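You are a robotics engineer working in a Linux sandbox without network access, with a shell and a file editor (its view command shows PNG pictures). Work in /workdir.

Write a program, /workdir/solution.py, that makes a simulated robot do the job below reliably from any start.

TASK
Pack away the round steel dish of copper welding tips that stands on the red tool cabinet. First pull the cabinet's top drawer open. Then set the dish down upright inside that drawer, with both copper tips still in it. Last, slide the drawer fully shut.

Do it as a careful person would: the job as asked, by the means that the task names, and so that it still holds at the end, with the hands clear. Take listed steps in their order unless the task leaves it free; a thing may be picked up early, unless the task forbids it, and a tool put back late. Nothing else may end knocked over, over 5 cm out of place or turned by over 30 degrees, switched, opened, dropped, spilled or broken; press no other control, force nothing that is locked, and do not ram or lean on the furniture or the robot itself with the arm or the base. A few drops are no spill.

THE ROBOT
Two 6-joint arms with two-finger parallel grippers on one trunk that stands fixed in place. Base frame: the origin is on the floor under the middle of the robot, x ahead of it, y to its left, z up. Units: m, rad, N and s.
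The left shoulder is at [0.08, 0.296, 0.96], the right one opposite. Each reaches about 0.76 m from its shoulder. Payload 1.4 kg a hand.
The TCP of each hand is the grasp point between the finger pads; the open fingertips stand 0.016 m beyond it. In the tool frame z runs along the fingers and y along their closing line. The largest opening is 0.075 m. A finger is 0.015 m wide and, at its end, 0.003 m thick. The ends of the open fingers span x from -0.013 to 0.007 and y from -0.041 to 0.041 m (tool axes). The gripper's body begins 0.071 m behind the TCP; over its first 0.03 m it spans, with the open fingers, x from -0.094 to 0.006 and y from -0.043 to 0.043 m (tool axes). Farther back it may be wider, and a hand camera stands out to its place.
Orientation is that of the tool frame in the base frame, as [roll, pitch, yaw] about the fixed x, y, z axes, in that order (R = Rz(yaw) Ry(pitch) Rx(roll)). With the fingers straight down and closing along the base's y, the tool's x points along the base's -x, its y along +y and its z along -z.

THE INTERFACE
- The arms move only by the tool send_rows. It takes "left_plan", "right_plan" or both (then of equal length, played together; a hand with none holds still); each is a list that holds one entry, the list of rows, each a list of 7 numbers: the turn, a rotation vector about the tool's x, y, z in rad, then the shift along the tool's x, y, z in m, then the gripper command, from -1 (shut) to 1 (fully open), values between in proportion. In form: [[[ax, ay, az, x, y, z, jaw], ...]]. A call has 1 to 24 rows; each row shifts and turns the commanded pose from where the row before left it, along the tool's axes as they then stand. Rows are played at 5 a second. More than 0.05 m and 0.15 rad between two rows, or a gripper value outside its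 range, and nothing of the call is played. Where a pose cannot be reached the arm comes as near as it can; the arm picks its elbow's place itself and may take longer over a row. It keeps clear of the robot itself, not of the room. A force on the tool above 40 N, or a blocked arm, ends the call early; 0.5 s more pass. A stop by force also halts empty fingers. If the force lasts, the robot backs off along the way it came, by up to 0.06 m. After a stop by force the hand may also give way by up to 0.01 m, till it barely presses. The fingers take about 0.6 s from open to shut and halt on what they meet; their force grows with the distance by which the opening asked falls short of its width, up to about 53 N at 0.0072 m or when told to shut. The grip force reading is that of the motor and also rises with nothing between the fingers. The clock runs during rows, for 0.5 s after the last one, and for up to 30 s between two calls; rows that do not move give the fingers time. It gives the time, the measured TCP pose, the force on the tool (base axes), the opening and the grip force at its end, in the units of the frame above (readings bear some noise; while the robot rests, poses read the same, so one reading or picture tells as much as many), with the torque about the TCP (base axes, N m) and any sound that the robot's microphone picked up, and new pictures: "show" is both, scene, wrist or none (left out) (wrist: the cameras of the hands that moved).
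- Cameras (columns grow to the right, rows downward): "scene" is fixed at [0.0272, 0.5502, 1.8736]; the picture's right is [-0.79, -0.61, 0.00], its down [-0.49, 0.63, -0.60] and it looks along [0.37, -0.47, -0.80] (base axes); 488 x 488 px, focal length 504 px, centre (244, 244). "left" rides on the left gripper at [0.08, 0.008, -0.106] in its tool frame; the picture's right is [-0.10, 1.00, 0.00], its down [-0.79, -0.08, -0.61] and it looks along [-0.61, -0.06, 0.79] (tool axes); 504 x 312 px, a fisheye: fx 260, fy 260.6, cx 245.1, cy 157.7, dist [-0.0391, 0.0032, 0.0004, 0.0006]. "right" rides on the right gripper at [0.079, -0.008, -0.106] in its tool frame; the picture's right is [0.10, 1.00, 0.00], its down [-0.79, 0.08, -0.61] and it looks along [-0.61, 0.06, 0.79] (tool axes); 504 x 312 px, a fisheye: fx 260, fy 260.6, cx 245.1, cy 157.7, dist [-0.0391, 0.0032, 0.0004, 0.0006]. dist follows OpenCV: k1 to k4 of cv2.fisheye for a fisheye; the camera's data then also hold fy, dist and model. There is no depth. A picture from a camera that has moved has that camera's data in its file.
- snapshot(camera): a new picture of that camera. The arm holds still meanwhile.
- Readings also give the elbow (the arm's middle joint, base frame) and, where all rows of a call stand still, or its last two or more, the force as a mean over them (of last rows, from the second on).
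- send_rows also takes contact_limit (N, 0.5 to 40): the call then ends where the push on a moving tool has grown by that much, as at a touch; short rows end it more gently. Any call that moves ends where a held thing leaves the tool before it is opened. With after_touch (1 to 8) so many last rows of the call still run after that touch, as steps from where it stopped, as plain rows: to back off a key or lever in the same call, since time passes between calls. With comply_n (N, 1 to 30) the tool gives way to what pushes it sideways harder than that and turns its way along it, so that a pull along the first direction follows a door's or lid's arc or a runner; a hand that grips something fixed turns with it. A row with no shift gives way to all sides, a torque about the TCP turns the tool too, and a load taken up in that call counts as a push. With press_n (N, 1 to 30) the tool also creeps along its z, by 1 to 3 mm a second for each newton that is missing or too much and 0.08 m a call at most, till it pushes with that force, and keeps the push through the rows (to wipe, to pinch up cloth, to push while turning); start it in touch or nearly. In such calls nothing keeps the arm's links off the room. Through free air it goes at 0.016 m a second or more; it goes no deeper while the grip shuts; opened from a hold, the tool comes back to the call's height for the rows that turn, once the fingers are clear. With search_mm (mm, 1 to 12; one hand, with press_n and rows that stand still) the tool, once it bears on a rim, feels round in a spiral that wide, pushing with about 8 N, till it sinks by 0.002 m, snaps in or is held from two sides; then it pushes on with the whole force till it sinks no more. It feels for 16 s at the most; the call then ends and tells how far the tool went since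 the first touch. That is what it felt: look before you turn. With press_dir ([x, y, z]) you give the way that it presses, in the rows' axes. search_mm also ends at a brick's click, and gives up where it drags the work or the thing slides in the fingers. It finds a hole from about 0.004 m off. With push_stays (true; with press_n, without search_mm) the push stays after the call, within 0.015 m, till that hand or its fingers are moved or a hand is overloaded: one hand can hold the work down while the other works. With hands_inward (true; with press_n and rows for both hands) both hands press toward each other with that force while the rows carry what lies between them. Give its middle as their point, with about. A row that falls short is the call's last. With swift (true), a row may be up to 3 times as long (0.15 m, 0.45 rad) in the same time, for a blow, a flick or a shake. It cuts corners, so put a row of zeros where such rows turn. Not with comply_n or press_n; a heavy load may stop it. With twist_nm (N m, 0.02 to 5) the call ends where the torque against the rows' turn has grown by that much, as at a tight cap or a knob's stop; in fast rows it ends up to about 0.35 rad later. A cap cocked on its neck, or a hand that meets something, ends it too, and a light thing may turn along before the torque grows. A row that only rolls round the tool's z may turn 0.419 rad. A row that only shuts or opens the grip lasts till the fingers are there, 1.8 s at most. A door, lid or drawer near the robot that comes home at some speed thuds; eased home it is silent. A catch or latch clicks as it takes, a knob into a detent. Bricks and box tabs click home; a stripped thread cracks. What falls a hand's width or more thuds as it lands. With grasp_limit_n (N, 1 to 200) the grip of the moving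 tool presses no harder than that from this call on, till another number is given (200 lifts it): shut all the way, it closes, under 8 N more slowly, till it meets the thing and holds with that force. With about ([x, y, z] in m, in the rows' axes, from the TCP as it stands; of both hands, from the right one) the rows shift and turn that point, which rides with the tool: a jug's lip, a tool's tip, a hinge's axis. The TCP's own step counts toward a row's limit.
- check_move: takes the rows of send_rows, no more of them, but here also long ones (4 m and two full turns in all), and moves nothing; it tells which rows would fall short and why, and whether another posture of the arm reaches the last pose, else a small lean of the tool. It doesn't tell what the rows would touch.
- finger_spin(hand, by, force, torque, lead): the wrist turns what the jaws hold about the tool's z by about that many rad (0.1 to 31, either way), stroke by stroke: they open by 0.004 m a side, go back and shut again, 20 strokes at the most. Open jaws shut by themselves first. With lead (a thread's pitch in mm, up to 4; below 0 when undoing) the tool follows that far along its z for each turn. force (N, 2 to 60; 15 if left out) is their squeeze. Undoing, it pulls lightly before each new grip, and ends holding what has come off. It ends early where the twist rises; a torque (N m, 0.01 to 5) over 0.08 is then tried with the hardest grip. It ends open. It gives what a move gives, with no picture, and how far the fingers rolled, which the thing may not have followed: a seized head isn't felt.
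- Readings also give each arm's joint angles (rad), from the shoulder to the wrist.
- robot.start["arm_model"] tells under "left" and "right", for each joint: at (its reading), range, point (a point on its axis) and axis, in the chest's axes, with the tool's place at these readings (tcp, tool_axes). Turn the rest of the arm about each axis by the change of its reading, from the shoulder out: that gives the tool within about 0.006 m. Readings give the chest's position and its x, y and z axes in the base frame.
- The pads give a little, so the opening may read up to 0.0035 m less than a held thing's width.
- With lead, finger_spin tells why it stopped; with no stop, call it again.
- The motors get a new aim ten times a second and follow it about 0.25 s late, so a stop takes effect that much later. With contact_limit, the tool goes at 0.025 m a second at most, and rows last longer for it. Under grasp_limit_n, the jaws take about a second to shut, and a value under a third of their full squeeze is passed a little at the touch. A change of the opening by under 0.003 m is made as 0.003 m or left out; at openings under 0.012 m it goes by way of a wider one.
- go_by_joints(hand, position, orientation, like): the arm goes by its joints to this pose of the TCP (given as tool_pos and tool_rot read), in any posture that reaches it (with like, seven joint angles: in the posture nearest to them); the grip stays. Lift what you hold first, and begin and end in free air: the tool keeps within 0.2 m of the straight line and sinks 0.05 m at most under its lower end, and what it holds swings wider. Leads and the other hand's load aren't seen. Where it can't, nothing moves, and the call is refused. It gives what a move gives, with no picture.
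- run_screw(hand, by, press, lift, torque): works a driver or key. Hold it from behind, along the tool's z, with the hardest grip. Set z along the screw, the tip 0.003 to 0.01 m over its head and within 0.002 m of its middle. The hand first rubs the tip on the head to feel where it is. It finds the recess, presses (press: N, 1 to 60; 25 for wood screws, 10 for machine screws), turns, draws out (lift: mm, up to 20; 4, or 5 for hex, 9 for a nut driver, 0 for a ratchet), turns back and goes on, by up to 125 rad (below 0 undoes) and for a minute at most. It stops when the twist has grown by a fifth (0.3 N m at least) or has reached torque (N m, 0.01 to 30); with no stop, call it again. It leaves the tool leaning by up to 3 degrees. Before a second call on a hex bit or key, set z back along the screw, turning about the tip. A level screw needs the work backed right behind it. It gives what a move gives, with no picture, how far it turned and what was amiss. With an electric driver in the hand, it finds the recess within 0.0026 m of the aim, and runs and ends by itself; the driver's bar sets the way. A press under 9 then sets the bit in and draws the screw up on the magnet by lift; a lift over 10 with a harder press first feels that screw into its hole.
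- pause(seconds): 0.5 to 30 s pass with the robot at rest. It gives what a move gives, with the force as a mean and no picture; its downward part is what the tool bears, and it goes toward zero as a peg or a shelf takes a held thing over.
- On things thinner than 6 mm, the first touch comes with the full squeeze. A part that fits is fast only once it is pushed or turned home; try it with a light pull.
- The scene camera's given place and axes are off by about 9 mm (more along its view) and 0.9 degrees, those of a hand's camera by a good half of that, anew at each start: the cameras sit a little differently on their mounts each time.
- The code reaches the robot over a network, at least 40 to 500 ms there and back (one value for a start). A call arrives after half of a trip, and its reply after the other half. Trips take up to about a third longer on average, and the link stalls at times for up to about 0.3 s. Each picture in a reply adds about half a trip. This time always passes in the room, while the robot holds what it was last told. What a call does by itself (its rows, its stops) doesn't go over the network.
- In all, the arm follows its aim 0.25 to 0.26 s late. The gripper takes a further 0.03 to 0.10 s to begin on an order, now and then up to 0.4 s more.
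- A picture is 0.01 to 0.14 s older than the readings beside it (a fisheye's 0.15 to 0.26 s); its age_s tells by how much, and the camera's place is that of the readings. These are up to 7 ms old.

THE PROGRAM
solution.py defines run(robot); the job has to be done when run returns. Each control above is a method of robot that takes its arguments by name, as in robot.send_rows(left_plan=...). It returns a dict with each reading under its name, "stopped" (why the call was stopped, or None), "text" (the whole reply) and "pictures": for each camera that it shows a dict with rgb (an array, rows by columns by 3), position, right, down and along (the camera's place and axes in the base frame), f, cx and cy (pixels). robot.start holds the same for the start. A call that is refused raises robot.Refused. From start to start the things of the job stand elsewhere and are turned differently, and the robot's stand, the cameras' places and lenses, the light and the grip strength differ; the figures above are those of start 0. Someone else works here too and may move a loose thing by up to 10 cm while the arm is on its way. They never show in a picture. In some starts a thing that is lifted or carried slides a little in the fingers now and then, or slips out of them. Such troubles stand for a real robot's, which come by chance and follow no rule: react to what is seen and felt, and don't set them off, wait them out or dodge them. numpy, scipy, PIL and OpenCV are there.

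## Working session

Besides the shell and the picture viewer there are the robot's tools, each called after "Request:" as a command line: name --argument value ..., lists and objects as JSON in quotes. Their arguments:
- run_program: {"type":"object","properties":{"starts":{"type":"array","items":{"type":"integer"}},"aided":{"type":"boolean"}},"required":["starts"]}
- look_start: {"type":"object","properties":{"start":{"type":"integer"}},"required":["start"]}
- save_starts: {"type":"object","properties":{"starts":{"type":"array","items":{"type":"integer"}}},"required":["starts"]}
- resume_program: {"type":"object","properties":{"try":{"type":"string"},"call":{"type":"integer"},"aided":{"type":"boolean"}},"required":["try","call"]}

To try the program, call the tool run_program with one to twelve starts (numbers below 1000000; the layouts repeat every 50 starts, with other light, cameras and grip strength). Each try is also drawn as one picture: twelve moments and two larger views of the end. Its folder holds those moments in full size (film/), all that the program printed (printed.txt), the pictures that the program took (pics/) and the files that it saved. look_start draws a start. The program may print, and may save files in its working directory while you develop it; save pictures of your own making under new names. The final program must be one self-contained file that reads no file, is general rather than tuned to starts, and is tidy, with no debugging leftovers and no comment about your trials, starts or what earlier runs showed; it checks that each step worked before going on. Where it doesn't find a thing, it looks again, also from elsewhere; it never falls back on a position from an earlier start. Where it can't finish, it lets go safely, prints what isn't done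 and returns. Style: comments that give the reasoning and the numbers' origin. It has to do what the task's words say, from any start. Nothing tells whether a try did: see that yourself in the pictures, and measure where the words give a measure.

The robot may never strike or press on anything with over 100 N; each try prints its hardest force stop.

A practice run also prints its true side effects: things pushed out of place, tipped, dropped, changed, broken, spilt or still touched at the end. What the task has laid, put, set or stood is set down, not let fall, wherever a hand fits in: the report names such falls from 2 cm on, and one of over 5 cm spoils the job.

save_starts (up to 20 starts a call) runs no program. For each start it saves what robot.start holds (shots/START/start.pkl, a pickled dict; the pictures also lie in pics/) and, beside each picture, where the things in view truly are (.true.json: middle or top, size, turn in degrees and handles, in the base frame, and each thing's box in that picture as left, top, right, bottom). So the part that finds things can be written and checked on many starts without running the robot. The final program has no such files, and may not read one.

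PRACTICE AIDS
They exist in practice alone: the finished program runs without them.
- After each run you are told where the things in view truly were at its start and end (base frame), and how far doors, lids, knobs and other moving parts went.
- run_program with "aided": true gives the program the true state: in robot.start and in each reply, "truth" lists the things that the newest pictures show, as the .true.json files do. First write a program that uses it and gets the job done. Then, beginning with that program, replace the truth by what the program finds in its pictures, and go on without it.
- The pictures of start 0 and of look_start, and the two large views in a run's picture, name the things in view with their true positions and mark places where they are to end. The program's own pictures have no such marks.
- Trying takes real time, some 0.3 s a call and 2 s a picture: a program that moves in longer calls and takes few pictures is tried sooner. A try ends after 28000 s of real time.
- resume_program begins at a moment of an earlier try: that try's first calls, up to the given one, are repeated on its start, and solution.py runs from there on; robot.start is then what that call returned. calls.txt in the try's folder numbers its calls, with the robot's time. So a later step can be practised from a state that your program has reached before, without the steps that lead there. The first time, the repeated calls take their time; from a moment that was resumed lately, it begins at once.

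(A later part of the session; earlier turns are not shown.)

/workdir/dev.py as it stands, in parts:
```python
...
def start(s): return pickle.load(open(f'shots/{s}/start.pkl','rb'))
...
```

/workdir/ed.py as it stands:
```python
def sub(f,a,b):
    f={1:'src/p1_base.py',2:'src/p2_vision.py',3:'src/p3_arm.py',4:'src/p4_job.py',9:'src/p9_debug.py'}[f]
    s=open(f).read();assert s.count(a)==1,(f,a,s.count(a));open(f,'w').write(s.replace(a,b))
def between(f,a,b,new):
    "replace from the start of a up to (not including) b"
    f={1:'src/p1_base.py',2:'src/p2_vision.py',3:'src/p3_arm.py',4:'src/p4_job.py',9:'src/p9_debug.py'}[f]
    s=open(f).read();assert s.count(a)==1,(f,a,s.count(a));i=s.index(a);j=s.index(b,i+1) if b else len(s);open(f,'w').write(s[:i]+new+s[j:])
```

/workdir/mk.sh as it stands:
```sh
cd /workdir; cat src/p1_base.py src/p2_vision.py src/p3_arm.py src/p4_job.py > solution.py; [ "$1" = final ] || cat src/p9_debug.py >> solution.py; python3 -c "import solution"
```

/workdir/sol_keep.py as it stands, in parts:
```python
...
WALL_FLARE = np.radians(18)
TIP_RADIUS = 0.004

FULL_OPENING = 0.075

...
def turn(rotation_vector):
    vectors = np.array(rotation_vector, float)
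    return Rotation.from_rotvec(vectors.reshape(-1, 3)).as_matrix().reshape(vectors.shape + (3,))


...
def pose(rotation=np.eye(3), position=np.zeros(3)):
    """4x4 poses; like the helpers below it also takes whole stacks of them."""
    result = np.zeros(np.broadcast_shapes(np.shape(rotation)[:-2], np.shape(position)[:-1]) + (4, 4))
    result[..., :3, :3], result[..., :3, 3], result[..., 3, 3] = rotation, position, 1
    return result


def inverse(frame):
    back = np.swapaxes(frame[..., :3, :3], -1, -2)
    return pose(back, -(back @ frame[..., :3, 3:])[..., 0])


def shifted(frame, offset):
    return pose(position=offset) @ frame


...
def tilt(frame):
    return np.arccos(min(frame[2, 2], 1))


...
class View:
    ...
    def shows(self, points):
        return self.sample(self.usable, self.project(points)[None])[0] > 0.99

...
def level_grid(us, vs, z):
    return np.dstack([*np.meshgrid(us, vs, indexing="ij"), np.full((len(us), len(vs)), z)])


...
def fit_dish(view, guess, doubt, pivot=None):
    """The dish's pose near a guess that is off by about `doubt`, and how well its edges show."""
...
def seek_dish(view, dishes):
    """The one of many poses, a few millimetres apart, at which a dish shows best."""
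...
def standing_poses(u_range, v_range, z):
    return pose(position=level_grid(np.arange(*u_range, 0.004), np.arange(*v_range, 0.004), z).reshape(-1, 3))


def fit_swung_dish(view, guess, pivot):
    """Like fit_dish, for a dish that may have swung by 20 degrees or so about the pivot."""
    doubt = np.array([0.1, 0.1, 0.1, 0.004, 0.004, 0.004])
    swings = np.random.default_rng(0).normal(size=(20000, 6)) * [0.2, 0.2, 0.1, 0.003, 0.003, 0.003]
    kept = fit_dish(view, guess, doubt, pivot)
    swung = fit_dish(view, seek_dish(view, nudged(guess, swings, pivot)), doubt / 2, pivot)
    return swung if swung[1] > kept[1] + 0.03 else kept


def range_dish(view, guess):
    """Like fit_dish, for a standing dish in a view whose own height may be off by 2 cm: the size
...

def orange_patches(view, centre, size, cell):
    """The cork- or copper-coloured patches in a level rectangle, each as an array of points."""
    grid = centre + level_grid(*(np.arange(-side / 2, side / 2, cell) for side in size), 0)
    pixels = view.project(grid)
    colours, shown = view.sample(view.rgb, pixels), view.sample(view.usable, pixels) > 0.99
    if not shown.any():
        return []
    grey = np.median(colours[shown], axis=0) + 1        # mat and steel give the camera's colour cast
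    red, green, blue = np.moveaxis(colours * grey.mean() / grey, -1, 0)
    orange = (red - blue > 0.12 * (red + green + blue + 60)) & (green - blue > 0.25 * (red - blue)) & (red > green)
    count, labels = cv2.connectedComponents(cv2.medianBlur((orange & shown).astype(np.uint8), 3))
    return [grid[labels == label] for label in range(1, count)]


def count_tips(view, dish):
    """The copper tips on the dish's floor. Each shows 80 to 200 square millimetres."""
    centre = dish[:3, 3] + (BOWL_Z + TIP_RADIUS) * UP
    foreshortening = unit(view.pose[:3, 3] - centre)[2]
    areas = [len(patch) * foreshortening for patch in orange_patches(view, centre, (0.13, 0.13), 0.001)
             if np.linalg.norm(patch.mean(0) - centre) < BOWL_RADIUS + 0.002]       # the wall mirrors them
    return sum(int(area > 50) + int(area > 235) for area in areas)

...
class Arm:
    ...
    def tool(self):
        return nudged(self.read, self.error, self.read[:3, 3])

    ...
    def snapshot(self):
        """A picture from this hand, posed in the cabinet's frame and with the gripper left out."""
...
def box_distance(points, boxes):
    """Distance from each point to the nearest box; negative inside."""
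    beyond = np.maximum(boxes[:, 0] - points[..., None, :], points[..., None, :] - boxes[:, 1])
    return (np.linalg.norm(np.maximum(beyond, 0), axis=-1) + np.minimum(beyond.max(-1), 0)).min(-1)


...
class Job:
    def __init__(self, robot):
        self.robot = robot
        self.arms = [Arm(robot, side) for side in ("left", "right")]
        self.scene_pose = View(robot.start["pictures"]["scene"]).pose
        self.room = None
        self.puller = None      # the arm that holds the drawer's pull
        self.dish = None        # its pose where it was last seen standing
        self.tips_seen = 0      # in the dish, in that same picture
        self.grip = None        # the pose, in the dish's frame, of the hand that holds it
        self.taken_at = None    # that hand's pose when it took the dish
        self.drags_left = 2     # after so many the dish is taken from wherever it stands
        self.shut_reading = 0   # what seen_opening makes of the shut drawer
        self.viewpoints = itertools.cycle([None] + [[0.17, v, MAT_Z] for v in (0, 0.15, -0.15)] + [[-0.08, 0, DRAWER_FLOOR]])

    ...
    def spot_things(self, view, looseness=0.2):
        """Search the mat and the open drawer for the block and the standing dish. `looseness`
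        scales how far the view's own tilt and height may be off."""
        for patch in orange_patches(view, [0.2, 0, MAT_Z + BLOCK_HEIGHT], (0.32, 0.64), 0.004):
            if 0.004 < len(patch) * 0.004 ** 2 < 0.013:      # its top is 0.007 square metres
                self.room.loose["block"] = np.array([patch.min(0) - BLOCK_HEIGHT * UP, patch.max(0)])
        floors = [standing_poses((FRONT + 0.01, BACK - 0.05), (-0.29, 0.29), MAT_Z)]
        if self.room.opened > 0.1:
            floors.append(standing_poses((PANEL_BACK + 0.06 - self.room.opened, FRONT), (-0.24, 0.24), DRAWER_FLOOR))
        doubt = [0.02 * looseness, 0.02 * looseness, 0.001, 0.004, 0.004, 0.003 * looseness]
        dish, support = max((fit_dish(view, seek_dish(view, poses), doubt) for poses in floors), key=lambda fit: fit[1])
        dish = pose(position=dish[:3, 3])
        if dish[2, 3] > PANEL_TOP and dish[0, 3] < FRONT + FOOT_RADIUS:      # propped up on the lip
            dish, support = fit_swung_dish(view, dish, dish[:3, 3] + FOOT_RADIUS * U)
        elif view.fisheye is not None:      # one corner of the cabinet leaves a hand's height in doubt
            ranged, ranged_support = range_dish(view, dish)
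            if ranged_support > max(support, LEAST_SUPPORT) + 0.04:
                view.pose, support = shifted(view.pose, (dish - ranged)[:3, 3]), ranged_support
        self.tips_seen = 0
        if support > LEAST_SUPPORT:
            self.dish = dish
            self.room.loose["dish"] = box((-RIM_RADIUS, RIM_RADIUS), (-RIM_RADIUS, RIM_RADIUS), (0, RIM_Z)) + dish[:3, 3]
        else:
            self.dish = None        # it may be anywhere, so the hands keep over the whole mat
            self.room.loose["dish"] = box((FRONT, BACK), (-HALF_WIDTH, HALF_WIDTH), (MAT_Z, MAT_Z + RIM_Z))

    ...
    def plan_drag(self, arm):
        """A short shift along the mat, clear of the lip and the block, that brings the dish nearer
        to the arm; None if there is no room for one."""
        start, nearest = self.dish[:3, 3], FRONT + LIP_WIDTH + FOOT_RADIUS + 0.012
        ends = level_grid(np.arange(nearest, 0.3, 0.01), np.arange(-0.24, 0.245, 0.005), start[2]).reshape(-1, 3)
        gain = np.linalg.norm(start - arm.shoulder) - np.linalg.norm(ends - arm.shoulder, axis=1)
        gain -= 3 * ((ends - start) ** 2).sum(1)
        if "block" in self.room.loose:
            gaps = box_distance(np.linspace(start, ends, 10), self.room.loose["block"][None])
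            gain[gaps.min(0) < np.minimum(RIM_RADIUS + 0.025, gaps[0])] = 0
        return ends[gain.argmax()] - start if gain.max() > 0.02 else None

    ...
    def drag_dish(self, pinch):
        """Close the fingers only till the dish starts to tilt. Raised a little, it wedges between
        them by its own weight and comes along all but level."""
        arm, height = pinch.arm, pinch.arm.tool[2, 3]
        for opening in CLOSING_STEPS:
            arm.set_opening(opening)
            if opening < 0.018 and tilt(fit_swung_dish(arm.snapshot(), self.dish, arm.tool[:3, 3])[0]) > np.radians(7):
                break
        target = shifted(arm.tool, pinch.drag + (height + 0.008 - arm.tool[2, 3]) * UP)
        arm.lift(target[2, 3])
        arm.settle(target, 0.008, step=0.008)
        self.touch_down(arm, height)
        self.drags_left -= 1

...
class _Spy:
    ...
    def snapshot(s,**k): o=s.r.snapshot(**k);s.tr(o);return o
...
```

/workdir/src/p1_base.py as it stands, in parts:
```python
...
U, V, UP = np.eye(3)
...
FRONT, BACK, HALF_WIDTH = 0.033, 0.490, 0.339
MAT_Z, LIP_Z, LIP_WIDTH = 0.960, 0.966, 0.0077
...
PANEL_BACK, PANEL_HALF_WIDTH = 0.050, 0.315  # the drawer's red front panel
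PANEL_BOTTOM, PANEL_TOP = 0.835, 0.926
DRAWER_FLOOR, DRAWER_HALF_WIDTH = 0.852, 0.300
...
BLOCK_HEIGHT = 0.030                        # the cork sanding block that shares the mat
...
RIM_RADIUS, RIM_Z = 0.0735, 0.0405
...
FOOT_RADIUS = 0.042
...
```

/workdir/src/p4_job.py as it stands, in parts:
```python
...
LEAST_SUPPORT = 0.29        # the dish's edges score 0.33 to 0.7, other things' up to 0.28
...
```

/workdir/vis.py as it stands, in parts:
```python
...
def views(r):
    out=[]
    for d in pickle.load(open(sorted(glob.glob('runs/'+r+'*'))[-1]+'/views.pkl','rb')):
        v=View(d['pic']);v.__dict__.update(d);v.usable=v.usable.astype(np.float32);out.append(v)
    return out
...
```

View /workdir/pics/z.png

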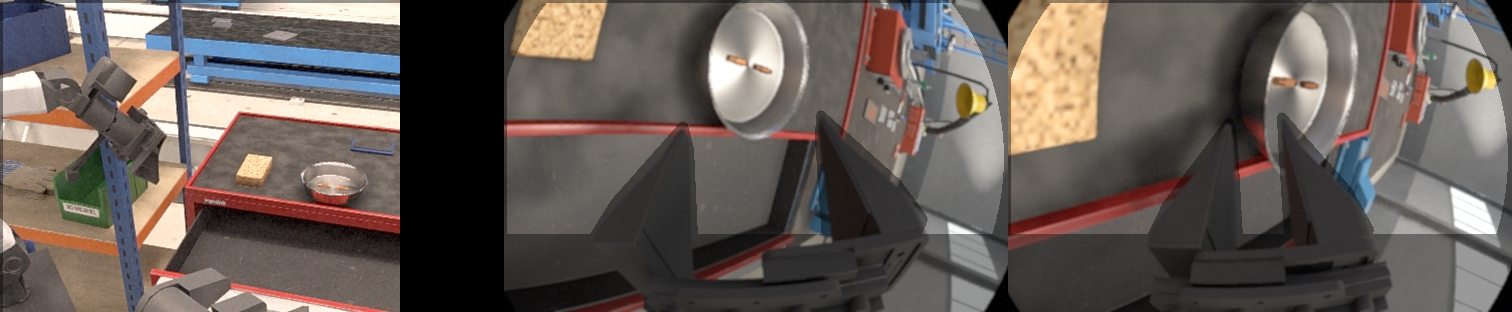

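```bash
cd /workdir && python3 - <<'E'
from ed import *
sub(2,'''def orange_patches(view, centre, size, cell):
    """The cork- or copper-coloured patches in a level rectangle, each as an array of points."""''','''def orange_patches(view, centre, size, cell, saturation):
    """The patches in a level rectangle that are at least so orange, each as an array of points."""''')
sub(2,"red - blue > 0.12 * (red","red - blue > saturation * (red")
sub(2,"orange_patches(view, centre, (0.13, 0.13), 0.001)","orange_patches(view, centre, (0.13, 0.13), 0.001, 0.12)")
sub(2,'''def count_tips''','''def find_block(view):
    """A box round the pale cork block, or None unless most of its top (0.007 square metres) shows."""
    for patch in orange_patches(view, [0.2, 0, MAT_Z + BLOCK_HEIGHT], (0.32, 0.64), 0.004, 0.06):
        if 0.005 < len(patch) * 0.004 ** 2 < 0.015:
            return np.array([patch.min(0) - BLOCK_HEIGHT * UP, patch.max(0)])
    return None


def count_tips''')
sub(2,'''def fit_swung_dish''','''def propped_poses():
    """Of a dish with its foot up on the cabinet's front lip, which holds it 11 mm over the mat."""
    dishes = standing_poses((FRONT, CLEAR_OF_LIP), (-0.29, 0.29), MAT_Z)
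    slope = np.arctan2(0.011, dishes[:, :1, 3] + 2 * FOOT_RADIUS - CLEAR_OF_LIP)
    return dishes @ pose(turn(slope * V), FOOT_RADIUS * np.sin(slope) * UP)


def fit_swung_dish''')
sub(1,'''TIP_RADIUS = 0.004
''','''TIP_RADIUS = 0.004
CLEAR_OF_LIP = FRONT + LIP_WIDTH + FOOT_RADIUS      # the least u at which it stands flat on the mat
''')
between(4,'''        for patch in orange_patches(view, [0.2''','''        self.tips_seen = 0
        if support''','''        block = find_block(view)
        if block is not None:
            self.room.loose["block"] = block
        floors = [standing_poses((CLEAR_OF_LIP - 0.012, BACK - 0.05), (-0.29, 0.29), MAT_Z), propped_poses()]
        if self.room.opened > 0.1:
            floors.append(standing_poses((PANEL_BACK + 0.06 - self.room.opened, FRONT), (-0.24, 0.24), DRAWER_FLOOR))
        doubt = [0.02 * looseness, 0.02 * looseness, 0.001, 0.004, 0.004, 0.003 * looseness]
        dish, support = max((fit_dish(view, seek_dish(view, poses), doubt) for poses in floors), key=lambda fit: fit[1])
        if dish[2, 3] > PANEL_TOP and dish[0, 3] < CLEAR_OF_LIP:
            dish, support = fit_swung_dish(view, dish, dish[:3, 3] + FOOT_RADIUS * U)
        else:
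            dish = pose(position=dish[:3, 3])
            if view.fisheye is not None:        # one corner of the cabinet leaves a hand's height in doubt
                ranged, ranged_support = range_dish(view, dish)
                if ranged_support > max(support, LEAST_SUPPORT) + 0.04:
                    view.pose, support = shifted(view.pose, (dish - ranged)[:3, 3]), ranged_support
''')
between(4,'''        start, nearest = self.dish''','''        return ends[gain''','''        start = self.dish[:3, 3]
        ends = level_grid(np.arange(CLEAR_OF_LIP + 0.012, 0.3, 0.01), np.arange(-0.24, 0.245, 0.005), start[2]).reshape(-1, 3)
        length = np.linalg.norm(ends - start, axis=1)
        gain = np.linalg.norm(start - arm.shoulder) - np.linalg.norm(ends - arm.shoulder, axis=1) - 3 * length ** 2
        if "block" in self.room.loose:
            gaps = box_distance(np.linspace(start, ends, 10), self.room.loose["block"][None])
            gain[gaps.min(0) < np.minimum(RIM_RADIUS + 0.025, gaps[0])] = 0
        else:
            gain[length > 0.05] = 0
''')
sub(4,'''            if opening < 0.018 and tilt(fit_swung_dish(arm.snapshot(), self.dish, arm.tool[:3, 3])[0]) > np.radians(7):
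                break
''','''            if opening < 0.018:
                dish, _ = fit_swung_dish(arm.snapshot(), self.dish, arm.tool[:3, 3])
                if tilt(inverse(self.dish) @ dish) > np.radians(7):
                    break
''')
E
sh mk.sh; python3 - <<'E'
from vis import *
R=[]
for d in sorted(glob.glob('runs/04[0]*')+glob.glob('runs/03[14]*')+glob.glob('runs/024*')):
    for v in views(d[5:])[3:]:
        if v.fits and (v.fisheye is None or v.opening>.02):
            b=find_block(v)
            if b is None:
                if v.fisheye is None: print('none',d[-3:],v.n)
            else:
                R.append(b[:,:2].T.ravel()*1e3)
                if abs(R[-1]-[85,195,169,231]).max()>40: print(d[-3:],v.n,v.fisheye is None,R[-1])
print(len(R),np.percentile(R,[0,10,50,90,100],axis=0))
E
```

```text
102 3 True [ 88. 200. 124. 228.]
none 106 3
112 14 False [  40.  192. -320. -208.]
120 3 True [ 80. 196. 124. 228.]
123 14 False [  40.  180. -320. -240.]
125 3 True [ 88. 200. 124. 228.]
none 130 3
151 6 False [ 68. 196. 100. 224.]
151 8 False [ 64. 196.  92. 220.]
151 9 False [ 68. 196. 100. 224.]
151 10 False [ 72. 156.  32. 184.]
151 11 False [ 64. 196. 100. 224.]
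151 12 False [ 72. 196. 104. 228.]
151 14 False [ 84. 192.  44. 228.]
151 15 False [ 68. 196. 100. 228.]
151 28 False [168. 356.  56. 132.]
159 3 True [ 40. 196. 156. 232.]
159 13 False [  40.  212. -320. -232.]
163 13 False [  40.  208. -320. -232.]
none 197 3
250 3 True [ 88. 200. 116. 232.]
250 6 True [ 88. 200. 116. 232.]
251 7 False [ 72. 196. 112. 232.]
251 8 False [ 72. 196. 112. 232.]
251 11 False [ 64. 196. 116. 236.]
251 19 False [ 40. 180. 136. 216.]
252 3 True [ 40. 196. 156. 232.]
252 6 True [ 40. 196. 156. 232.]
255 6 True [ 80. 196. 128. 232.]
none 256 3
none 256 6
260 15 False [ 40. 184. 160. 236.]
261 3 True [ 40. 344. 300. 316.]
261 6 True [ 40. 344. 300. 316.]
262 14 False [  40.  204. -320. -224.]
95 [[  40.  156. -320. -240.]
 [  40.  188.  100.  216.]
 [  72.  196.  144.  232.]
 [  88.  200.  172.  236.]
 [ 168.  356.  300.  316.]]
```

```bash
cd /workdir && ls && wc -l src/*.py && cat src/p1_base.py
```

```text
cab.pkl
cl.py
cr.py
dev.py
e_1.py
e_2.py
e_3.py
e_4.py
ed.py
geo.py
lg.sh
lst.py
mk.sh
o0.txt
o1.txt
o2.txt
o3.txt
pics
runs
scenefit.pkl
shots
show.py
sm.py
sol_keep.py
solution.py
src
src_031
start0
t1.py
t10.py
t11.py
t12.py
t13.py
t14.py
t15.py
t16.py
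t17.npy
t17.py
t2.py
t3.py
t4.py
t5.py
t6.py
t7.py
t8.py
t9.py
tv.py
vis.py
x_head.py
   24 src/e1.py
   18 src/e2.py
   13 src/e3.py
  129 src/p1_base.py
  386 src/p2_vision.py
  317 src/p3_arm.py
  486 src/p4_job.py
   64 src/p9_debug.py
   77 src/x_core.py
 1514 total
"""Pack the steel dish of copper tips away in the top drawer of the red tool cabinet.

The scene camera finds the cabinet and the dish. One hand pinches the drawer's pull from above
and below and draws it out. The hand that reaches the dish best pinches its wall, carries it low
over the drawer and sets it down by feel. Then the drawer is eased shut.

The hands lie up to 2 cm and 6 degrees from where they are read, so before each fine move the
hand's own camera measures its pose against the cabinet's edges.

Places are given in the cabinet's frame: the origin is on the floor under the middle of the shut
top pull, u runs into the cabinet, v along its front to the left, z up. Units: m, rad, N.
"""
import collections
import itertools

import cv2
import numpy as np
from scipy.optimize import least_squares
from scipy.spatial.transform import Rotation

U, V, UP = np.eye(3)

# The cabinet's build, measured by fitting boxes to its edges in pictures from many sides.
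FRONT, BACK, HALF_WIDTH = 0.033, 0.490, 0.339
MAT_Z, LIP_Z, LIP_WIDTH = 0.960, 0.966, 0.0077
PULL_FRONT, PULL_HALF_LENGTH = -0.002, 0.290
PULL_BOTTOM, PULL_TOP = 0.9005, 0.9237
PULL_Z = (PULL_BOTTOM + PULL_TOP) / 2
DRAWER_PITCH = 0.0935                       # from one pull to the next
PANEL_BACK, PANEL_HALF_WIDTH = 0.050, 0.315  # the drawer's red front panel
PANEL_BOTTOM, PANEL_TOP = 0.835, 0.926
DRAWER_FLOOR, DRAWER_HALF_WIDTH = 0.852, 0.300
SLOT_TOP = 0.930                            # upper edge of the hole that the drawer runs in
BLOCK_HEIGHT = 0.030                        # the cork sanding block that shares the mat

# The dish, measured the same way; heights count from the underside of its foot.
RIM_RADIUS, RIM_Z = 0.0735, 0.0405
BOWL_RADIUS, BOWL_Z = 0.060, 0.014
FOOT_RADIUS = 0.042
WALL_FLARE = np.radians(18)
TIP_RADIUS = 0.004
CLEAR_OF_LIP = FRONT + LIP_WIDTH + FOOT_RADIUS      # the least u at which it stands flat on the mat

FULL_OPENING = 0.075


class Trouble(Exception):
    """A step cannot be finished; the message says why."""


def unit(vector):
    vector = np.asarray(vector, float)
    return vector / np.maximum(np.linalg.norm(vector, axis=-1, keepdims=True), 1e-12)


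def turn(rotation_vector):
    vectors = np.array(rotation_vector, float)
    return Rotation.from_rotvec(vectors.reshape(-1, 3)).as_matrix().reshape(vectors.shape + (3,))


def turn_of(rotation):
    return Rotation.from_matrix(np.array(rotation)).as_rotvec()


def pose(rotation=np.eye(3), position=np.zeros(3)):
    """4x4 poses; like the helpers below it also takes whole stacks of them."""
    result = np.zeros(np.broadcast_shapes(np.shape(rotation)[:-2], np.shape(position)[:-1]) + (4, 4))
    result[..., :3, :3], result[..., :3, 3], result[..., 3, 3] = rotation, position, 1
    return result


def inverse(frame):
    back = np.swapaxes(frame[..., :3, :3], -1, -2)
    return pose(back, -(back @ frame[..., :3, 3:])[..., 0])


def shifted(frame, offset):
    return pose(position=offset) @ frame


def backed_off(tool, gap):
    """The tool drawn back along its fingers."""
    return tool @ pose(position=[0, 0, -gap])


def distance(first, second):
    return np.linalg.norm((first - second)[:3, 3])


def tilt(frame):
    return np.arccos(min(frame[2, 2], 1))


def transform(frame, points):
    return np.asarray(points) @ np.swapaxes(frame[..., :3, :3], -1, -2) + frame[..., None, :3, 3]


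def nudged(frame, change, pivot):
    """The frame turned about the pivot by change[:3], then shifted by change[3:]."""
    rotation = turn(change[..., :3])
    return pose(rotation, pivot - rotation @ pivot + change[..., 3:]) @ frame


def combinations(*choices):
    """Every combination of the choices, as one flat array for each."""
    return [grid.ravel() for grid in np.meshgrid(*choices, indexing="ij")]


def ramp(value, low, high):
    return np.clip((value - low) / (high - low), 0, 1)


def ring(radius, height, count):
    """Points on a level circle, and the circle's direction at each."""
    angle = np.linspace(0, 2 * np.pi, count, endpoint=False)
    outward = np.c_[np.cos(angle), np.sin(angle), 0 * angle]
    return outward * radius + UP * height, np.cross(UP, outward)


def box(u, v, z):
    """An upright box as its lowest and highest corner."""
    return np.sort([u, v, z], axis=1).T


# The robot's cross beam and mast in the base frame, measured in the scene camera's pictures.
BEAM = box((-0.16, 0.16), (-0.43, 0.43), (0, 0.85))
MAST = box((-0.12, 0.03), (-0.05, 0.05), (0, 2))
```

```bash
cd /workdir && cat src/p2_vision.py
```

```text
# ---------------------------------------------------------------------------------------------
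# Seeing
# ---------------------------------------------------------------------------------------------

def redness(rgb):
    """Over 0.15 for the cabinet's paint, lit or shaded; about 0 for grey, beige, cork and orange."""
    red, green, blue = np.moveaxis(rgb, -1, 0)
    return (red - green - np.abs(green - blue)) / (red + green + blue + 30)


class View:
    """A picture with its lens. `pose` is the camera's; it starts as given, in the base frame."""

    def __init__(self, picture):
        self.rgb = np.asarray(picture["rgb"], np.float32)
        self.focal = np.array([picture["f"], picture.get("fy", picture["f"])])
        self.centre = np.array([picture["cx"], picture["cy"]]) - 0.5
        self.fisheye = np.asarray(picture["dist"]) if picture.get("model") == "fisheye" else None
        axes = np.c_[picture["right"], picture["down"], picture["along"]]
        self.pose = pose(turn(turn_of(axes)), picture["position"])
        self.usable = np.zeros(self.rgb.shape[:2], np.float32)
        self.usable[3:-3, 3:-3] = 1
        if self.fisheye is not None:
            rows, columns = np.indices(self.usable.shape)      # black beyond about 1 rad
            self.usable *= np.hypot(columns - self.centre[0], rows - self.centre[1]) < 0.98 * self.focal[0]

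    def project(self, points, camera=None):
        local = transform(inverse(self.pose if camera is None else camera), points)
        across, ahead = local[..., :2], local[..., 2:]
        if self.fisheye is None:
            return self.centre + self.focal * across / np.maximum(ahead, 1e-3)
        radius = np.linalg.norm(across, axis=-1, keepdims=True) + 1e-12
        angle = np.arctan2(radius, ahead)
        angle = angle * np.polyval([*self.fisheye[::-1], 1], angle ** 2)
        return self.centre + self.focal * across * angle / radius

    @staticmethod
    def sample(image, pixels):
        """The image's values at an array (rows, columns, 2) of pixels; zero outside it."""
        return cv2.remap(image, np.clip(pixels, -9, 9999).astype(np.float32), None, cv2.INTER_LINEAR)

    def shows(self, points):
        return self.sample(self.usable, self.project(points)[None])[0] > 0.99

    def hide(self, points, border):
        """Leave out the part of the picture that the points span, and a border in pixels."""
        hull = cv2.convexHull(self.project(points).astype(np.int32))
        cv2.fillConvexPoly(self.usable, hull, 0)
        cv2.polylines(self.usable, [hull], True, 0, 2 * border)

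    def edge_directions(self):
        """Each pixel's edge direction as a double angle, so that dark-to-light counts like
        light-to-dark (steel shows both). Its length levels off above the picture's grain, which
        makes it all but independent of exposure."""
        smooth = cv2.GaussianBlur(np.sqrt(self.rgb + 4), (0, 0), 0.7)
        dx, dy = cv2.Sobel(smooth, -1, 1, 0), cv2.Sobel(smooth, -1, 0, 1)
        xx, yy, xy = (dx * dx).sum(2), (dy * dy).sum(2), (dx * dy).sum(2)
        grain = 8 * np.percentile(xx + yy, 30) + 10
        return (np.dstack([xx - yy, 2 * xy]) * (self.usable / (xx + yy + grain))[..., None]).astype(np.float32)

    def expected_edges(self, points, tangents, cameras):
        """For each camera pose: the points' pixels, and what edge_directions should show there."""
        pixels = self.project(points, cameras)
        x, y = np.moveaxis(unit(self.project(points + 0.001 * tangents, cameras) - pixels), -1, 0)
        return pixels, np.dstack([y * y - x * x, -2 * x * y])


def climb(score, directions, spread, blurs):
    """The small change that scores best: each round tries many changes, then narrows in on the
    best tenth, with the edges blurred less from round to round."""
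    noise = np.random.default_rng(0).normal(size=(len(blurs), 600, len(spread)))
    middle, shape = np.zeros(len(spread)), np.diag(spread)
    for blur, scatter in zip(blurs, noise):
        changes = middle + scatter @ shape.T
        scores = score(cv2.GaussianBlur(directions, (0, 0), blur), changes)
        best = np.argsort(-scores)[:60]
        middle = changes[best].mean(0)
        shape = np.linalg.cholesky(np.cov(changes[best].T) + 1e-12 * np.eye(len(spread)))
    return middle, scores[best].mean()


# The outline of one finger as its camera sees it, in tool axes, with y counted from the pad:
# the pad's slanted edge and the two straight stretches of the finger's back.
FINGER_EDGES = [([-0.016, 0, 0.006], [-0.0395, 0, -0.030]),
                ([0.006, 0.0012, 0.012], [0.006, 0.005, -0.008]),
                ([0.006, 0.006, -0.014], [0.006, 0.017, -0.040])]
FINGER_CORNERS = [[0.006, 0, 0.016], [-0.010, 0, 0.015], [-0.075, 0, -0.080],
                  [0.006, 0.020, -0.042], [0.006, 0.023, -0.060], [-0.060, 0.023, -0.080]]


def on_finger(points, side, opening):
    return (np.asarray(points) + [0, opening / 2, 0]) * [1, side, 1]


def fit_camera_mount(view, directions, nominal):
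    """Where a hand's camera sits on the tool (up to 1 cm off the given place), from the outline
    of the fully open fingers."""
    lines = np.array([np.linspace(*on_finger(edge, side, FULL_OPENING), 8)
                      for side in (-1, 1) for edge in FINGER_EDGES])
    tangents = np.repeat(unit(lines[:, -1] - lines[:, 0]), 8, axis=0)
    spread = np.array([0.004, 0.003, 0.005])

    def score(edges, shifts):
        pixels, expected = view.expected_edges(lines.reshape(-1, 3), tangents, shifted(nominal, shifts))
        return (view.sample(edges, pixels) * expected).sum(2).mean(1) - 0.002 * ((shifts / spread) ** 2).sum(1)

    return shifted(nominal, climb(score, directions, spread, [2, 2, 1.5, 1.5, 1, 1, 1])[0])


def hide_gripper(view, tool, opening):
    for side in (-1, 1):
        view.hide(transform(tool, on_finger(FINGER_CORNERS, side, opening)), 4)
    view.usable[int(0.75 * len(view.usable)):] = 0      # the finger rails fill the lowest quarter


OTHER, RED, MIRROR = range(3)


def cabinet_parts(opened):
    """The cabinet as boxes with their paint. Shaded steel mirrors the red, so it proves nothing."""
    width, depth, lip = (-HALF_WIDTH, HALF_WIDTH), (FRONT, BACK), (0.95, LIP_Z)
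    inner = HALF_WIDTH - LIP_WIDTH
    parts = [(box(depth, width, (0.2, 0.955)), RED),
             (box((FRONT + LIP_WIDTH, BACK - LIP_WIDTH), (-inner, inner), (0.95, MAT_Z)), OTHER),
             (box((FRONT, FRONT + LIP_WIDTH), width, lip), RED),
             (box((BACK - LIP_WIDTH, BACK), width, lip), RED),
             (box(depth, (inner, HALF_WIDTH), lip), RED),
             (box(depth, (-inner, -HALF_WIDTH), lip), RED)]
    length = (-PULL_HALF_LENGTH, PULL_HALF_LENGTH)
    for offset, plate in ((opened * U, OTHER), (DRAWER_PITCH * UP, MIRROR), (2 * DRAWER_PITCH * UP, MIRROR)):
        parts += [(box((PULL_FRONT + 0.001, FRONT), length, (PULL_TOP - 0.003, PULL_TOP)) - offset, plate),
                  (box((PULL_FRONT, PULL_FRONT + 0.003), length, (PULL_BOTTOM, PULL_TOP)) - offset, OTHER)]
    if opened > 0.03:
        panel = (-PANEL_HALF_WIDTH, PANEL_HALF_WIDTH)
        out = (PANEL_BACK - opened, FRONT)
        parts += [(box((FRONT, PANEL_BACK), panel, (PANEL_BOTTOM, PANEL_TOP)) - opened * U, RED),
                  (box((FRONT - 0.0005, FRONT), panel, (PANEL_BOTTOM, SLOT_TOP)), OTHER),
                  (box(out, panel, (PANEL_BOTTOM, PANEL_TOP - 0.001)), MIRROR)]
    boxes, paints = zip(*parts)
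    return np.array(boxes), np.array(paints)


def first_hits(boxes, eye, rays):
    """How far each ray goes before it meets a box (inf if never), and which box that is."""
    with np.errstate(divide="ignore", invalid="ignore"):
        planes = (boxes - eye) / rays[:, None, None]
    enter, leave = planes.min(2).max(2), planes.max(2).min(2)
    enter = np.where((enter <= leave) & (enter > 0), enter, np.inf)
    return enter.min(1), enter.argmin(1)


def paint_edges(view, opened):
    """Points in view where the red paint should end, and the way to the red side in the picture."""
    boxes, paints = cabinet_parts(opened)
    points, tangents = [], []
    for (low, high), axis, corner in itertools.product(boxes, range(3), itertools.product((0, 1), (0, 1))):
        count = int((high - low)[axis] / 0.009)
        if count > 1:
            share = np.insert(np.tile(corner, (count, 1)).astype(float), axis, (np.arange(count) + 0.5) / count, 1)
            points.append(low + share * (high - low))
            tangents.append(np.tile(np.eye(3)[axis], (count, 1)))
    points, tangents = np.vstack(points), np.vstack(tangents)
    eye = view.pose[:3, 3]
    rays = unit(points - eye)
    beside = unit(np.cross(rays, tangents))
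    sides = []
    for sign in (1, -1):
        depth, part = first_hits(boxes, eye, rays + sign * 0.0003 * beside)
        sides.append(np.where(np.isfinite(depth), paints[part], OTHER))
    keep = (sides[0] + sides[1] == RED + OTHER) & view.shows(points)
    keep &= first_hits(boxes, eye, rays)[0] > np.linalg.norm(points - eye, axis=1) - 0.001
    points, tangents, to_red = points[keep], tangents[keep], (beside * (sides[0] - sides[1])[:, None])[keep]
    pixels = view.project(points)
    normals = unit(view.project(points + 0.001 * tangents) - pixels) @ [[0, 1], [-1, 0]]
    facing = ((view.project(points + 0.001 * to_red) - pixels) * normals).sum(1, keepdims=True)
    return points, normals * np.sign(facing)


def match_paint_edges(view, opened, reach):
    """Seek each expected edge within `reach` pixels; gives points, normals and the pixels found."""
    points, normals = paint_edges(view, opened)
    if not len(points):
        return points, normals, normals
    steps = np.arange(-reach - 2, reach + 2.1, 0.25)
    across = view.project(points)[:, None] + steps[:, None] * normals[:, None]
    colours = view.sample(view.rgb, across)
    red, usable = np.clip(redness(colours), 0, 0.25), view.sample(view.usable, across)
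    # Redness 2 pixels to either side says that it is the edge, the colour's slope says where.
    is_edge = ramp(red[:, 16:] - red[:, :-16], 0.05, 0.13) * (red[:, :-16] < 0.1) * usable[:, 16:] * usable[:, :-16]
    strength = is_edge * np.linalg.norm(colours[:, 11:-5] - colours[:, 5:-11], axis=2)
    found = strength.max(1) > 4
    pixels = across[np.arange(len(points)), 8 + strength.argmax(1)]
    return points[found], normals[found], pixels[found]


def fit_to_cabinet(view, opened, pivot, doubt, reaches):
    """Correct view.pose till the cabinet's edges lie on the picture's. `doubt` is how far off it
    may be (three turns about the pivot, three shifts). Gives the number of points that agree."""
    # A seventh unknown takes up the pixel or so by which blur spreads the red.
    guess, change, doubt, agreeing = view.pose, np.zeros(7), np.r_[doubt, 0.5], 0
    for reach in reaches:
        points, normals, pixels = match_paint_edges(view, opened, reach)
        if len(points) < 8:
            view.pose = guess
            return 0
        tolerance = max(reach / 5, 0.7)

        def misses(change):
            return ((view.project(points, nudged(guess, change[:6], pivot)) - pixels) * normals).sum(1) - change[6]

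        def costs(change):
            # Far misses are other things' edges and count for little. Neighbours on an edge err
            # together, so four of them weigh as one.
            miss = misses(change) / tolerance
            return np.r_[np.sign(miss) * np.sqrt(np.log1p(miss ** 2) / 4), change / doubt]

        change = least_squares(costs, change, x_scale=doubt, max_nfev=40).x
        view.pose = nudged(guess, change[:6], pivot)
        agreeing = int((np.abs(misses(change)) < 1.2).sum())
    return agreeing


def level_grid(us, vs, z):
    return np.dstack([*np.meshgrid(us, vs, indexing="ij"), np.full((len(us), len(vs)), z)])


def beam_offset(view, cabinet):
    """How far ahead of its true place the top front edge of the robot's beam shows; 0 if hidden."""
    offsets = np.arange(-0.06, 0.06, 0.002)
    pixels = view.project(level_grid(BEAM[1, 0] + offsets, np.linspace(-0.4, 0.4, 81), BEAM[1, 2]), cabinet @ view.pose)
    shown = view.sample(view.usable, pixels).min(0) > 0.99
    if shown.sum() < 25:
        return 0
    shade = np.log(view.sample(view.rgb.mean(2), pixels)[:, shown] + 10)
    step = np.abs(np.median(shade[4:] - shade[:-4], axis=1))
    first = np.argmax(step > 0.08)      # the even top varies by 3 % at most
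    return offsets[2 + first + step[first:first + 4].argmax()] if first else 0


def find_cabinet(view):
    """The cabinet's pose in the base frame, or None; leaves view.pose in the cabinet's frame.

    Its top is a thin red frame round a dark mat, with the bright pull on the robot's side."""
    cell = 0.006
    grey = view.rgb.mean(2) / np.percentile(view.rgb.mean(2), 90)
    red = ramp(redness(view.rgb), 0.06, 0.2).astype(np.float32)
    dark = ((1 - ramp(grey, 0.5, 0.7)) * (1 - red) - 0.6).astype(np.float32)
    bright = (ramp(grey, 0.4, 0.9) - 0.5).astype(np.float32)

    u, v, _ = np.moveaxis(level_grid(np.arange(-0.012, 0.5, cell), np.arange(-0.348, 0.35, cell), 0), -1, 0)
    inset = np.minimum(np.minimum(u - FRONT, BACK - u), HALF_WIDTH - np.abs(v))
    frame = 1.0 * (np.abs(inset - 0.004) < 0.009) - (np.abs(inset - 0.028) < 0.009)
    pull = (np.abs(u - 0.009) < 0.009) & (np.abs(v) < PULL_HALF_LENGTH)
    patterns = [(red, LIP_Z, frame), (dark, LIP_Z, 0.05 * (inset > 0.015)), (bright, PULL_TOP, 0.5 * pull)]

    us, vs = np.arange(0.15, 1.5, cell), np.arange(-1.1, 1.1, cell)     # all that the arms can reach
    guesses = []
    for yaw in np.radians(np.arange(-120, 121, 2.5)):
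        heading = pose(turn(yaw * UP))
        pixels = {z: view.project(level_grid(us, vs, z), inverse(heading) @ view.pose) for z in (LIP_Z, PULL_TOP)}
        score = sum(cv2.matchTemplate(view.sample(image, pixels[z]), pattern.astype(np.float32), cv2.TM_CCORR)
                    for image, z, pattern in patterns)
        row, column = np.unravel_index(score.argmax(), score.shape)
        guesses.append((score.max(), heading @ pose(position=[us[row] - u[0, 0], vs[column] - v[0, 0], 0])))
    given = view.pose
    view.pose = inverse(max(guesses, key=lambda guess: guess[0])[1]) @ given
    # The scene camera's given tilt and height are trusted: one corner alone tells neither.
    doubt = [0.005, 0.005, 0.04, 0.03, 0.03, 0.002] if view.fisheye is None else [0.04, 0.04, 0.1, 0.05, 0.05, 0.012]
    if fit_to_cabinet(view, 0, view.pose[:3, 3], doubt, [12, 8, 5, 3]) < 45:
        return None
    heading = turn(turn_of(given[:3, :3] @ view.pose[:3, :3].T) * UP)
    return pose(heading, (given[:3, 3] - heading @ view.pose[:3, 3]) * [1, 1, 0])


def dish_support(view, directions, dishes):
    """How well the edges of the rim and of the bowl's floor show for each of the dish poses."""
    cameras = inverse(dishes) @ view.pose
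    points, tangents = np.hstack([ring(RIM_RADIUS, RIM_Z, 48), ring(BOWL_RADIUS, BOWL_Z, 24)])
    pixels, expected = view.expected_edges(points, tangents, cameras)
    sight = cameras[:, None, :3, 3] - points
    over_rim = points + sight * (RIM_Z - points[:, 2:]) / np.maximum(sight[..., 2:], 1e-3)
    unhidden = (points[:, 2] == RIM_Z) | (np.linalg.norm(over_rim[..., :2], axis=-1) < RIM_RADIUS - 0.003)
    shown = (unhidden * view.sample(view.usable, pixels))[..., None]
    # The mean direction does not count, or a thin ellipse would fit any straight lines.
    mean = (expected * shown).sum(1, keepdims=True) / (shown.sum(1, keepdims=True) + 1e-6)
    expected = (expected - mean) * shown
    support = (view.sample(directions, pixels) * expected).sum((1, 2))
    support /= np.sqrt(60 * np.maximum((expected ** 2).sum((1, 2)), 15))    # a whole dish shows 60 points
    if view.fisheye is None:
        return support
    # To a hand, a far dish is a sliver against the room's clutter: under 45 pixels wide it counts for less.
    eye = cameras[:, :3, 3] - RIM_Z * UP
    return support * ramp(2 * RIM_RADIUS * view.focal[0] * eye[:, 2] / (eye ** 2).sum(1), 5, 45)


def fit_dish(view, guess, doubt, pivot=None):
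    """The dish's pose near a guess that is off by about `doubt`, and how well its edges show."""
    pivot = guess[:3, 3] if pivot is None else pivot
    doubt = np.asarray(doubt)

    def score(edges, changes):
        return dish_support(view, edges, nudged(guess, changes, pivot)) - 0.004 * ((changes / doubt) ** 2).sum(1)

    blur = view.focal[0] * doubt[3:].max() / distance(view.pose, guess) / 2
    change, support = climb(score, view.edge_directions(), doubt, np.geomspace(np.clip(blur, 1, 5), 1, 12))
    return nudged(guess, change, pivot), support


def seek_dish(view, dishes):
    """The one of many poses, a few millimetres apart, at which a dish shows best."""
    depth = np.linalg.norm(view.pose[:3, 3] - dishes[:, :3, 3].mean(0))
    directions = cv2.GaussianBlur(view.edge_directions(), (0, 0), np.clip(view.focal[0] * 0.0015 / depth, 1, 2))
    directions -= cv2.GaussianBlur(directions, (0, 0), 8)       # or clutter would fit everywhere
    batches = np.array_split(dishes, len(dishes) // 1000 + 1)
    return dishes[np.concatenate([dish_support(view, directions, batch) for batch in batches]).argmax()]


def standing_poses(u_range, v_range, z):
    return pose(position=level_grid(np.arange(*u_range, 0.004), np.arange(*v_range, 0.004), z).reshape(-1, 3))


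def propped_poses():
    """Of a dish with its foot up on the cabinet's front lip, which holds it 11 mm over the mat."""
    dishes = standing_poses((FRONT, CLEAR_OF_LIP), (-0.29, 0.29), MAT_Z)
    slope = np.arctan2(0.011, dishes[:, :1, 3] + 2 * FOOT_RADIUS - CLEAR_OF_LIP)
    return dishes @ pose(turn(slope * V), FOOT_RADIUS * np.sin(slope) * UP)


def fit_swung_dish(view, guess, pivot):
    """Like fit_dish, for a dish that may have swung by 20 degrees or so about the pivot."""
    doubt = np.array([0.1, 0.1, 0.1, 0.004, 0.004, 0.004])
    swings = np.random.default_rng(0).normal(size=(20000, 6)) * [0.2, 0.2, 0.1, 0.003, 0.003, 0.003]
    kept = fit_dish(view, guess, doubt, pivot)
    swung = fit_dish(view, seek_dish(view, nudged(guess, swings, pivot)), doubt / 2, pivot)
    return swung if swung[1] > kept[1] + 0.03 else kept


def range_dish(view, guess):
    """Like fit_dish, for a standing dish in a view whose own height may be off by 2 cm: the size
    at which the dish shows tells its distance."""
    sight = (view.pose - guess)[:3, 3] - RIM_Z * UP
    u, v, z = combinations(*[np.linspace(-0.016, 0.016, 17)] * 2, np.linspace(-0.024, 0.024, 17))
    dishes = shifted(guess, np.c_[u, v, 0 * z] + np.outer(z, sight / sight[2]))
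    return fit_dish(view, seek_dish(view, dishes), [0.02, 0.02, 0.001, 0.004, 0.004, 0.004])


def seen_opening(view):
    """How far the top drawer stands out, by the line where its bright pull meets the red front."""
    us = np.arange(-0.40, 0.07, 0.001)
    colours = view.sample(view.rgb, view.project(level_grid(us, np.linspace(-0.27, 0.27, 55), PULL_TOP)))
    red = ramp(redness(colours), 0.04, 0.15)
    steel = ramp(colours.mean(2) / np.percentile(view.rgb.mean(2), 90), 0.3, 1) * (1 - red)
    scores = [(steel[row - 30:row].mean(0) * red[row:row + 12].mean(0)).sum() for row in range(30, len(us) - 12)]
    return FRONT - us[30 + np.argmax(scores)]


def orange_patches(view, centre, size, cell, saturation):
    """The patches in a level rectangle that are at least so orange, each as an array of points."""
    grid = centre + level_grid(*(np.arange(-side / 2, side / 2, cell) for side in size), 0)
    pixels = view.project(grid)
    colours, shown = view.sample(view.rgb, pixels), view.sample(view.usable, pixels) > 0.99
    if not shown.any():
        return []
    grey = np.median(colours[shown], axis=0) + 1        # mat and steel give the camera's colour cast
    red, green, blue = np.moveaxis(colours * grey.mean() / grey, -1, 0)
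    orange = (red - blue > saturation * (red + green + blue + 60)) & (green - blue > 0.25 * (red - blue)) & (red > green)
    count, labels = cv2.connectedComponents(cv2.medianBlur((orange & shown).astype(np.uint8), 3))
    return [grid[labels == label] for label in range(1, count)]


def find_block(view):
    """A box round the pale cork block, or None unless most of its top (0.007 square metres) shows."""
    for patch in orange_patches(view, [0.2, 0, MAT_Z + BLOCK_HEIGHT], (0.32, 0.64), 0.004, 0.06):
        if 0.005 < len(patch) * 0.004 ** 2 < 0.015:
            return np.array([patch.min(0) - BLOCK_HEIGHT * UP, patch.max(0)])
    return None


def count_tips(view, dish):
    """The copper tips on the dish's floor. Each shows 80 to 200 square millimetres."""
    centre = dish[:3, 3] + (BOWL_Z + TIP_RADIUS) * UP
    foreshortening = unit(view.pose[:3, 3] - centre)[2]
    areas = [len(patch) * foreshortening for patch in orange_patches(view, centre, (0.13, 0.13), 0.001, 0.12)
             if np.linalg.norm(patch.mean(0) - centre) < BOWL_RADIUS + 0.002]       # the wall mirrors them
    return sum(int(area > 50) + int(area > 235) for area in areas)
```

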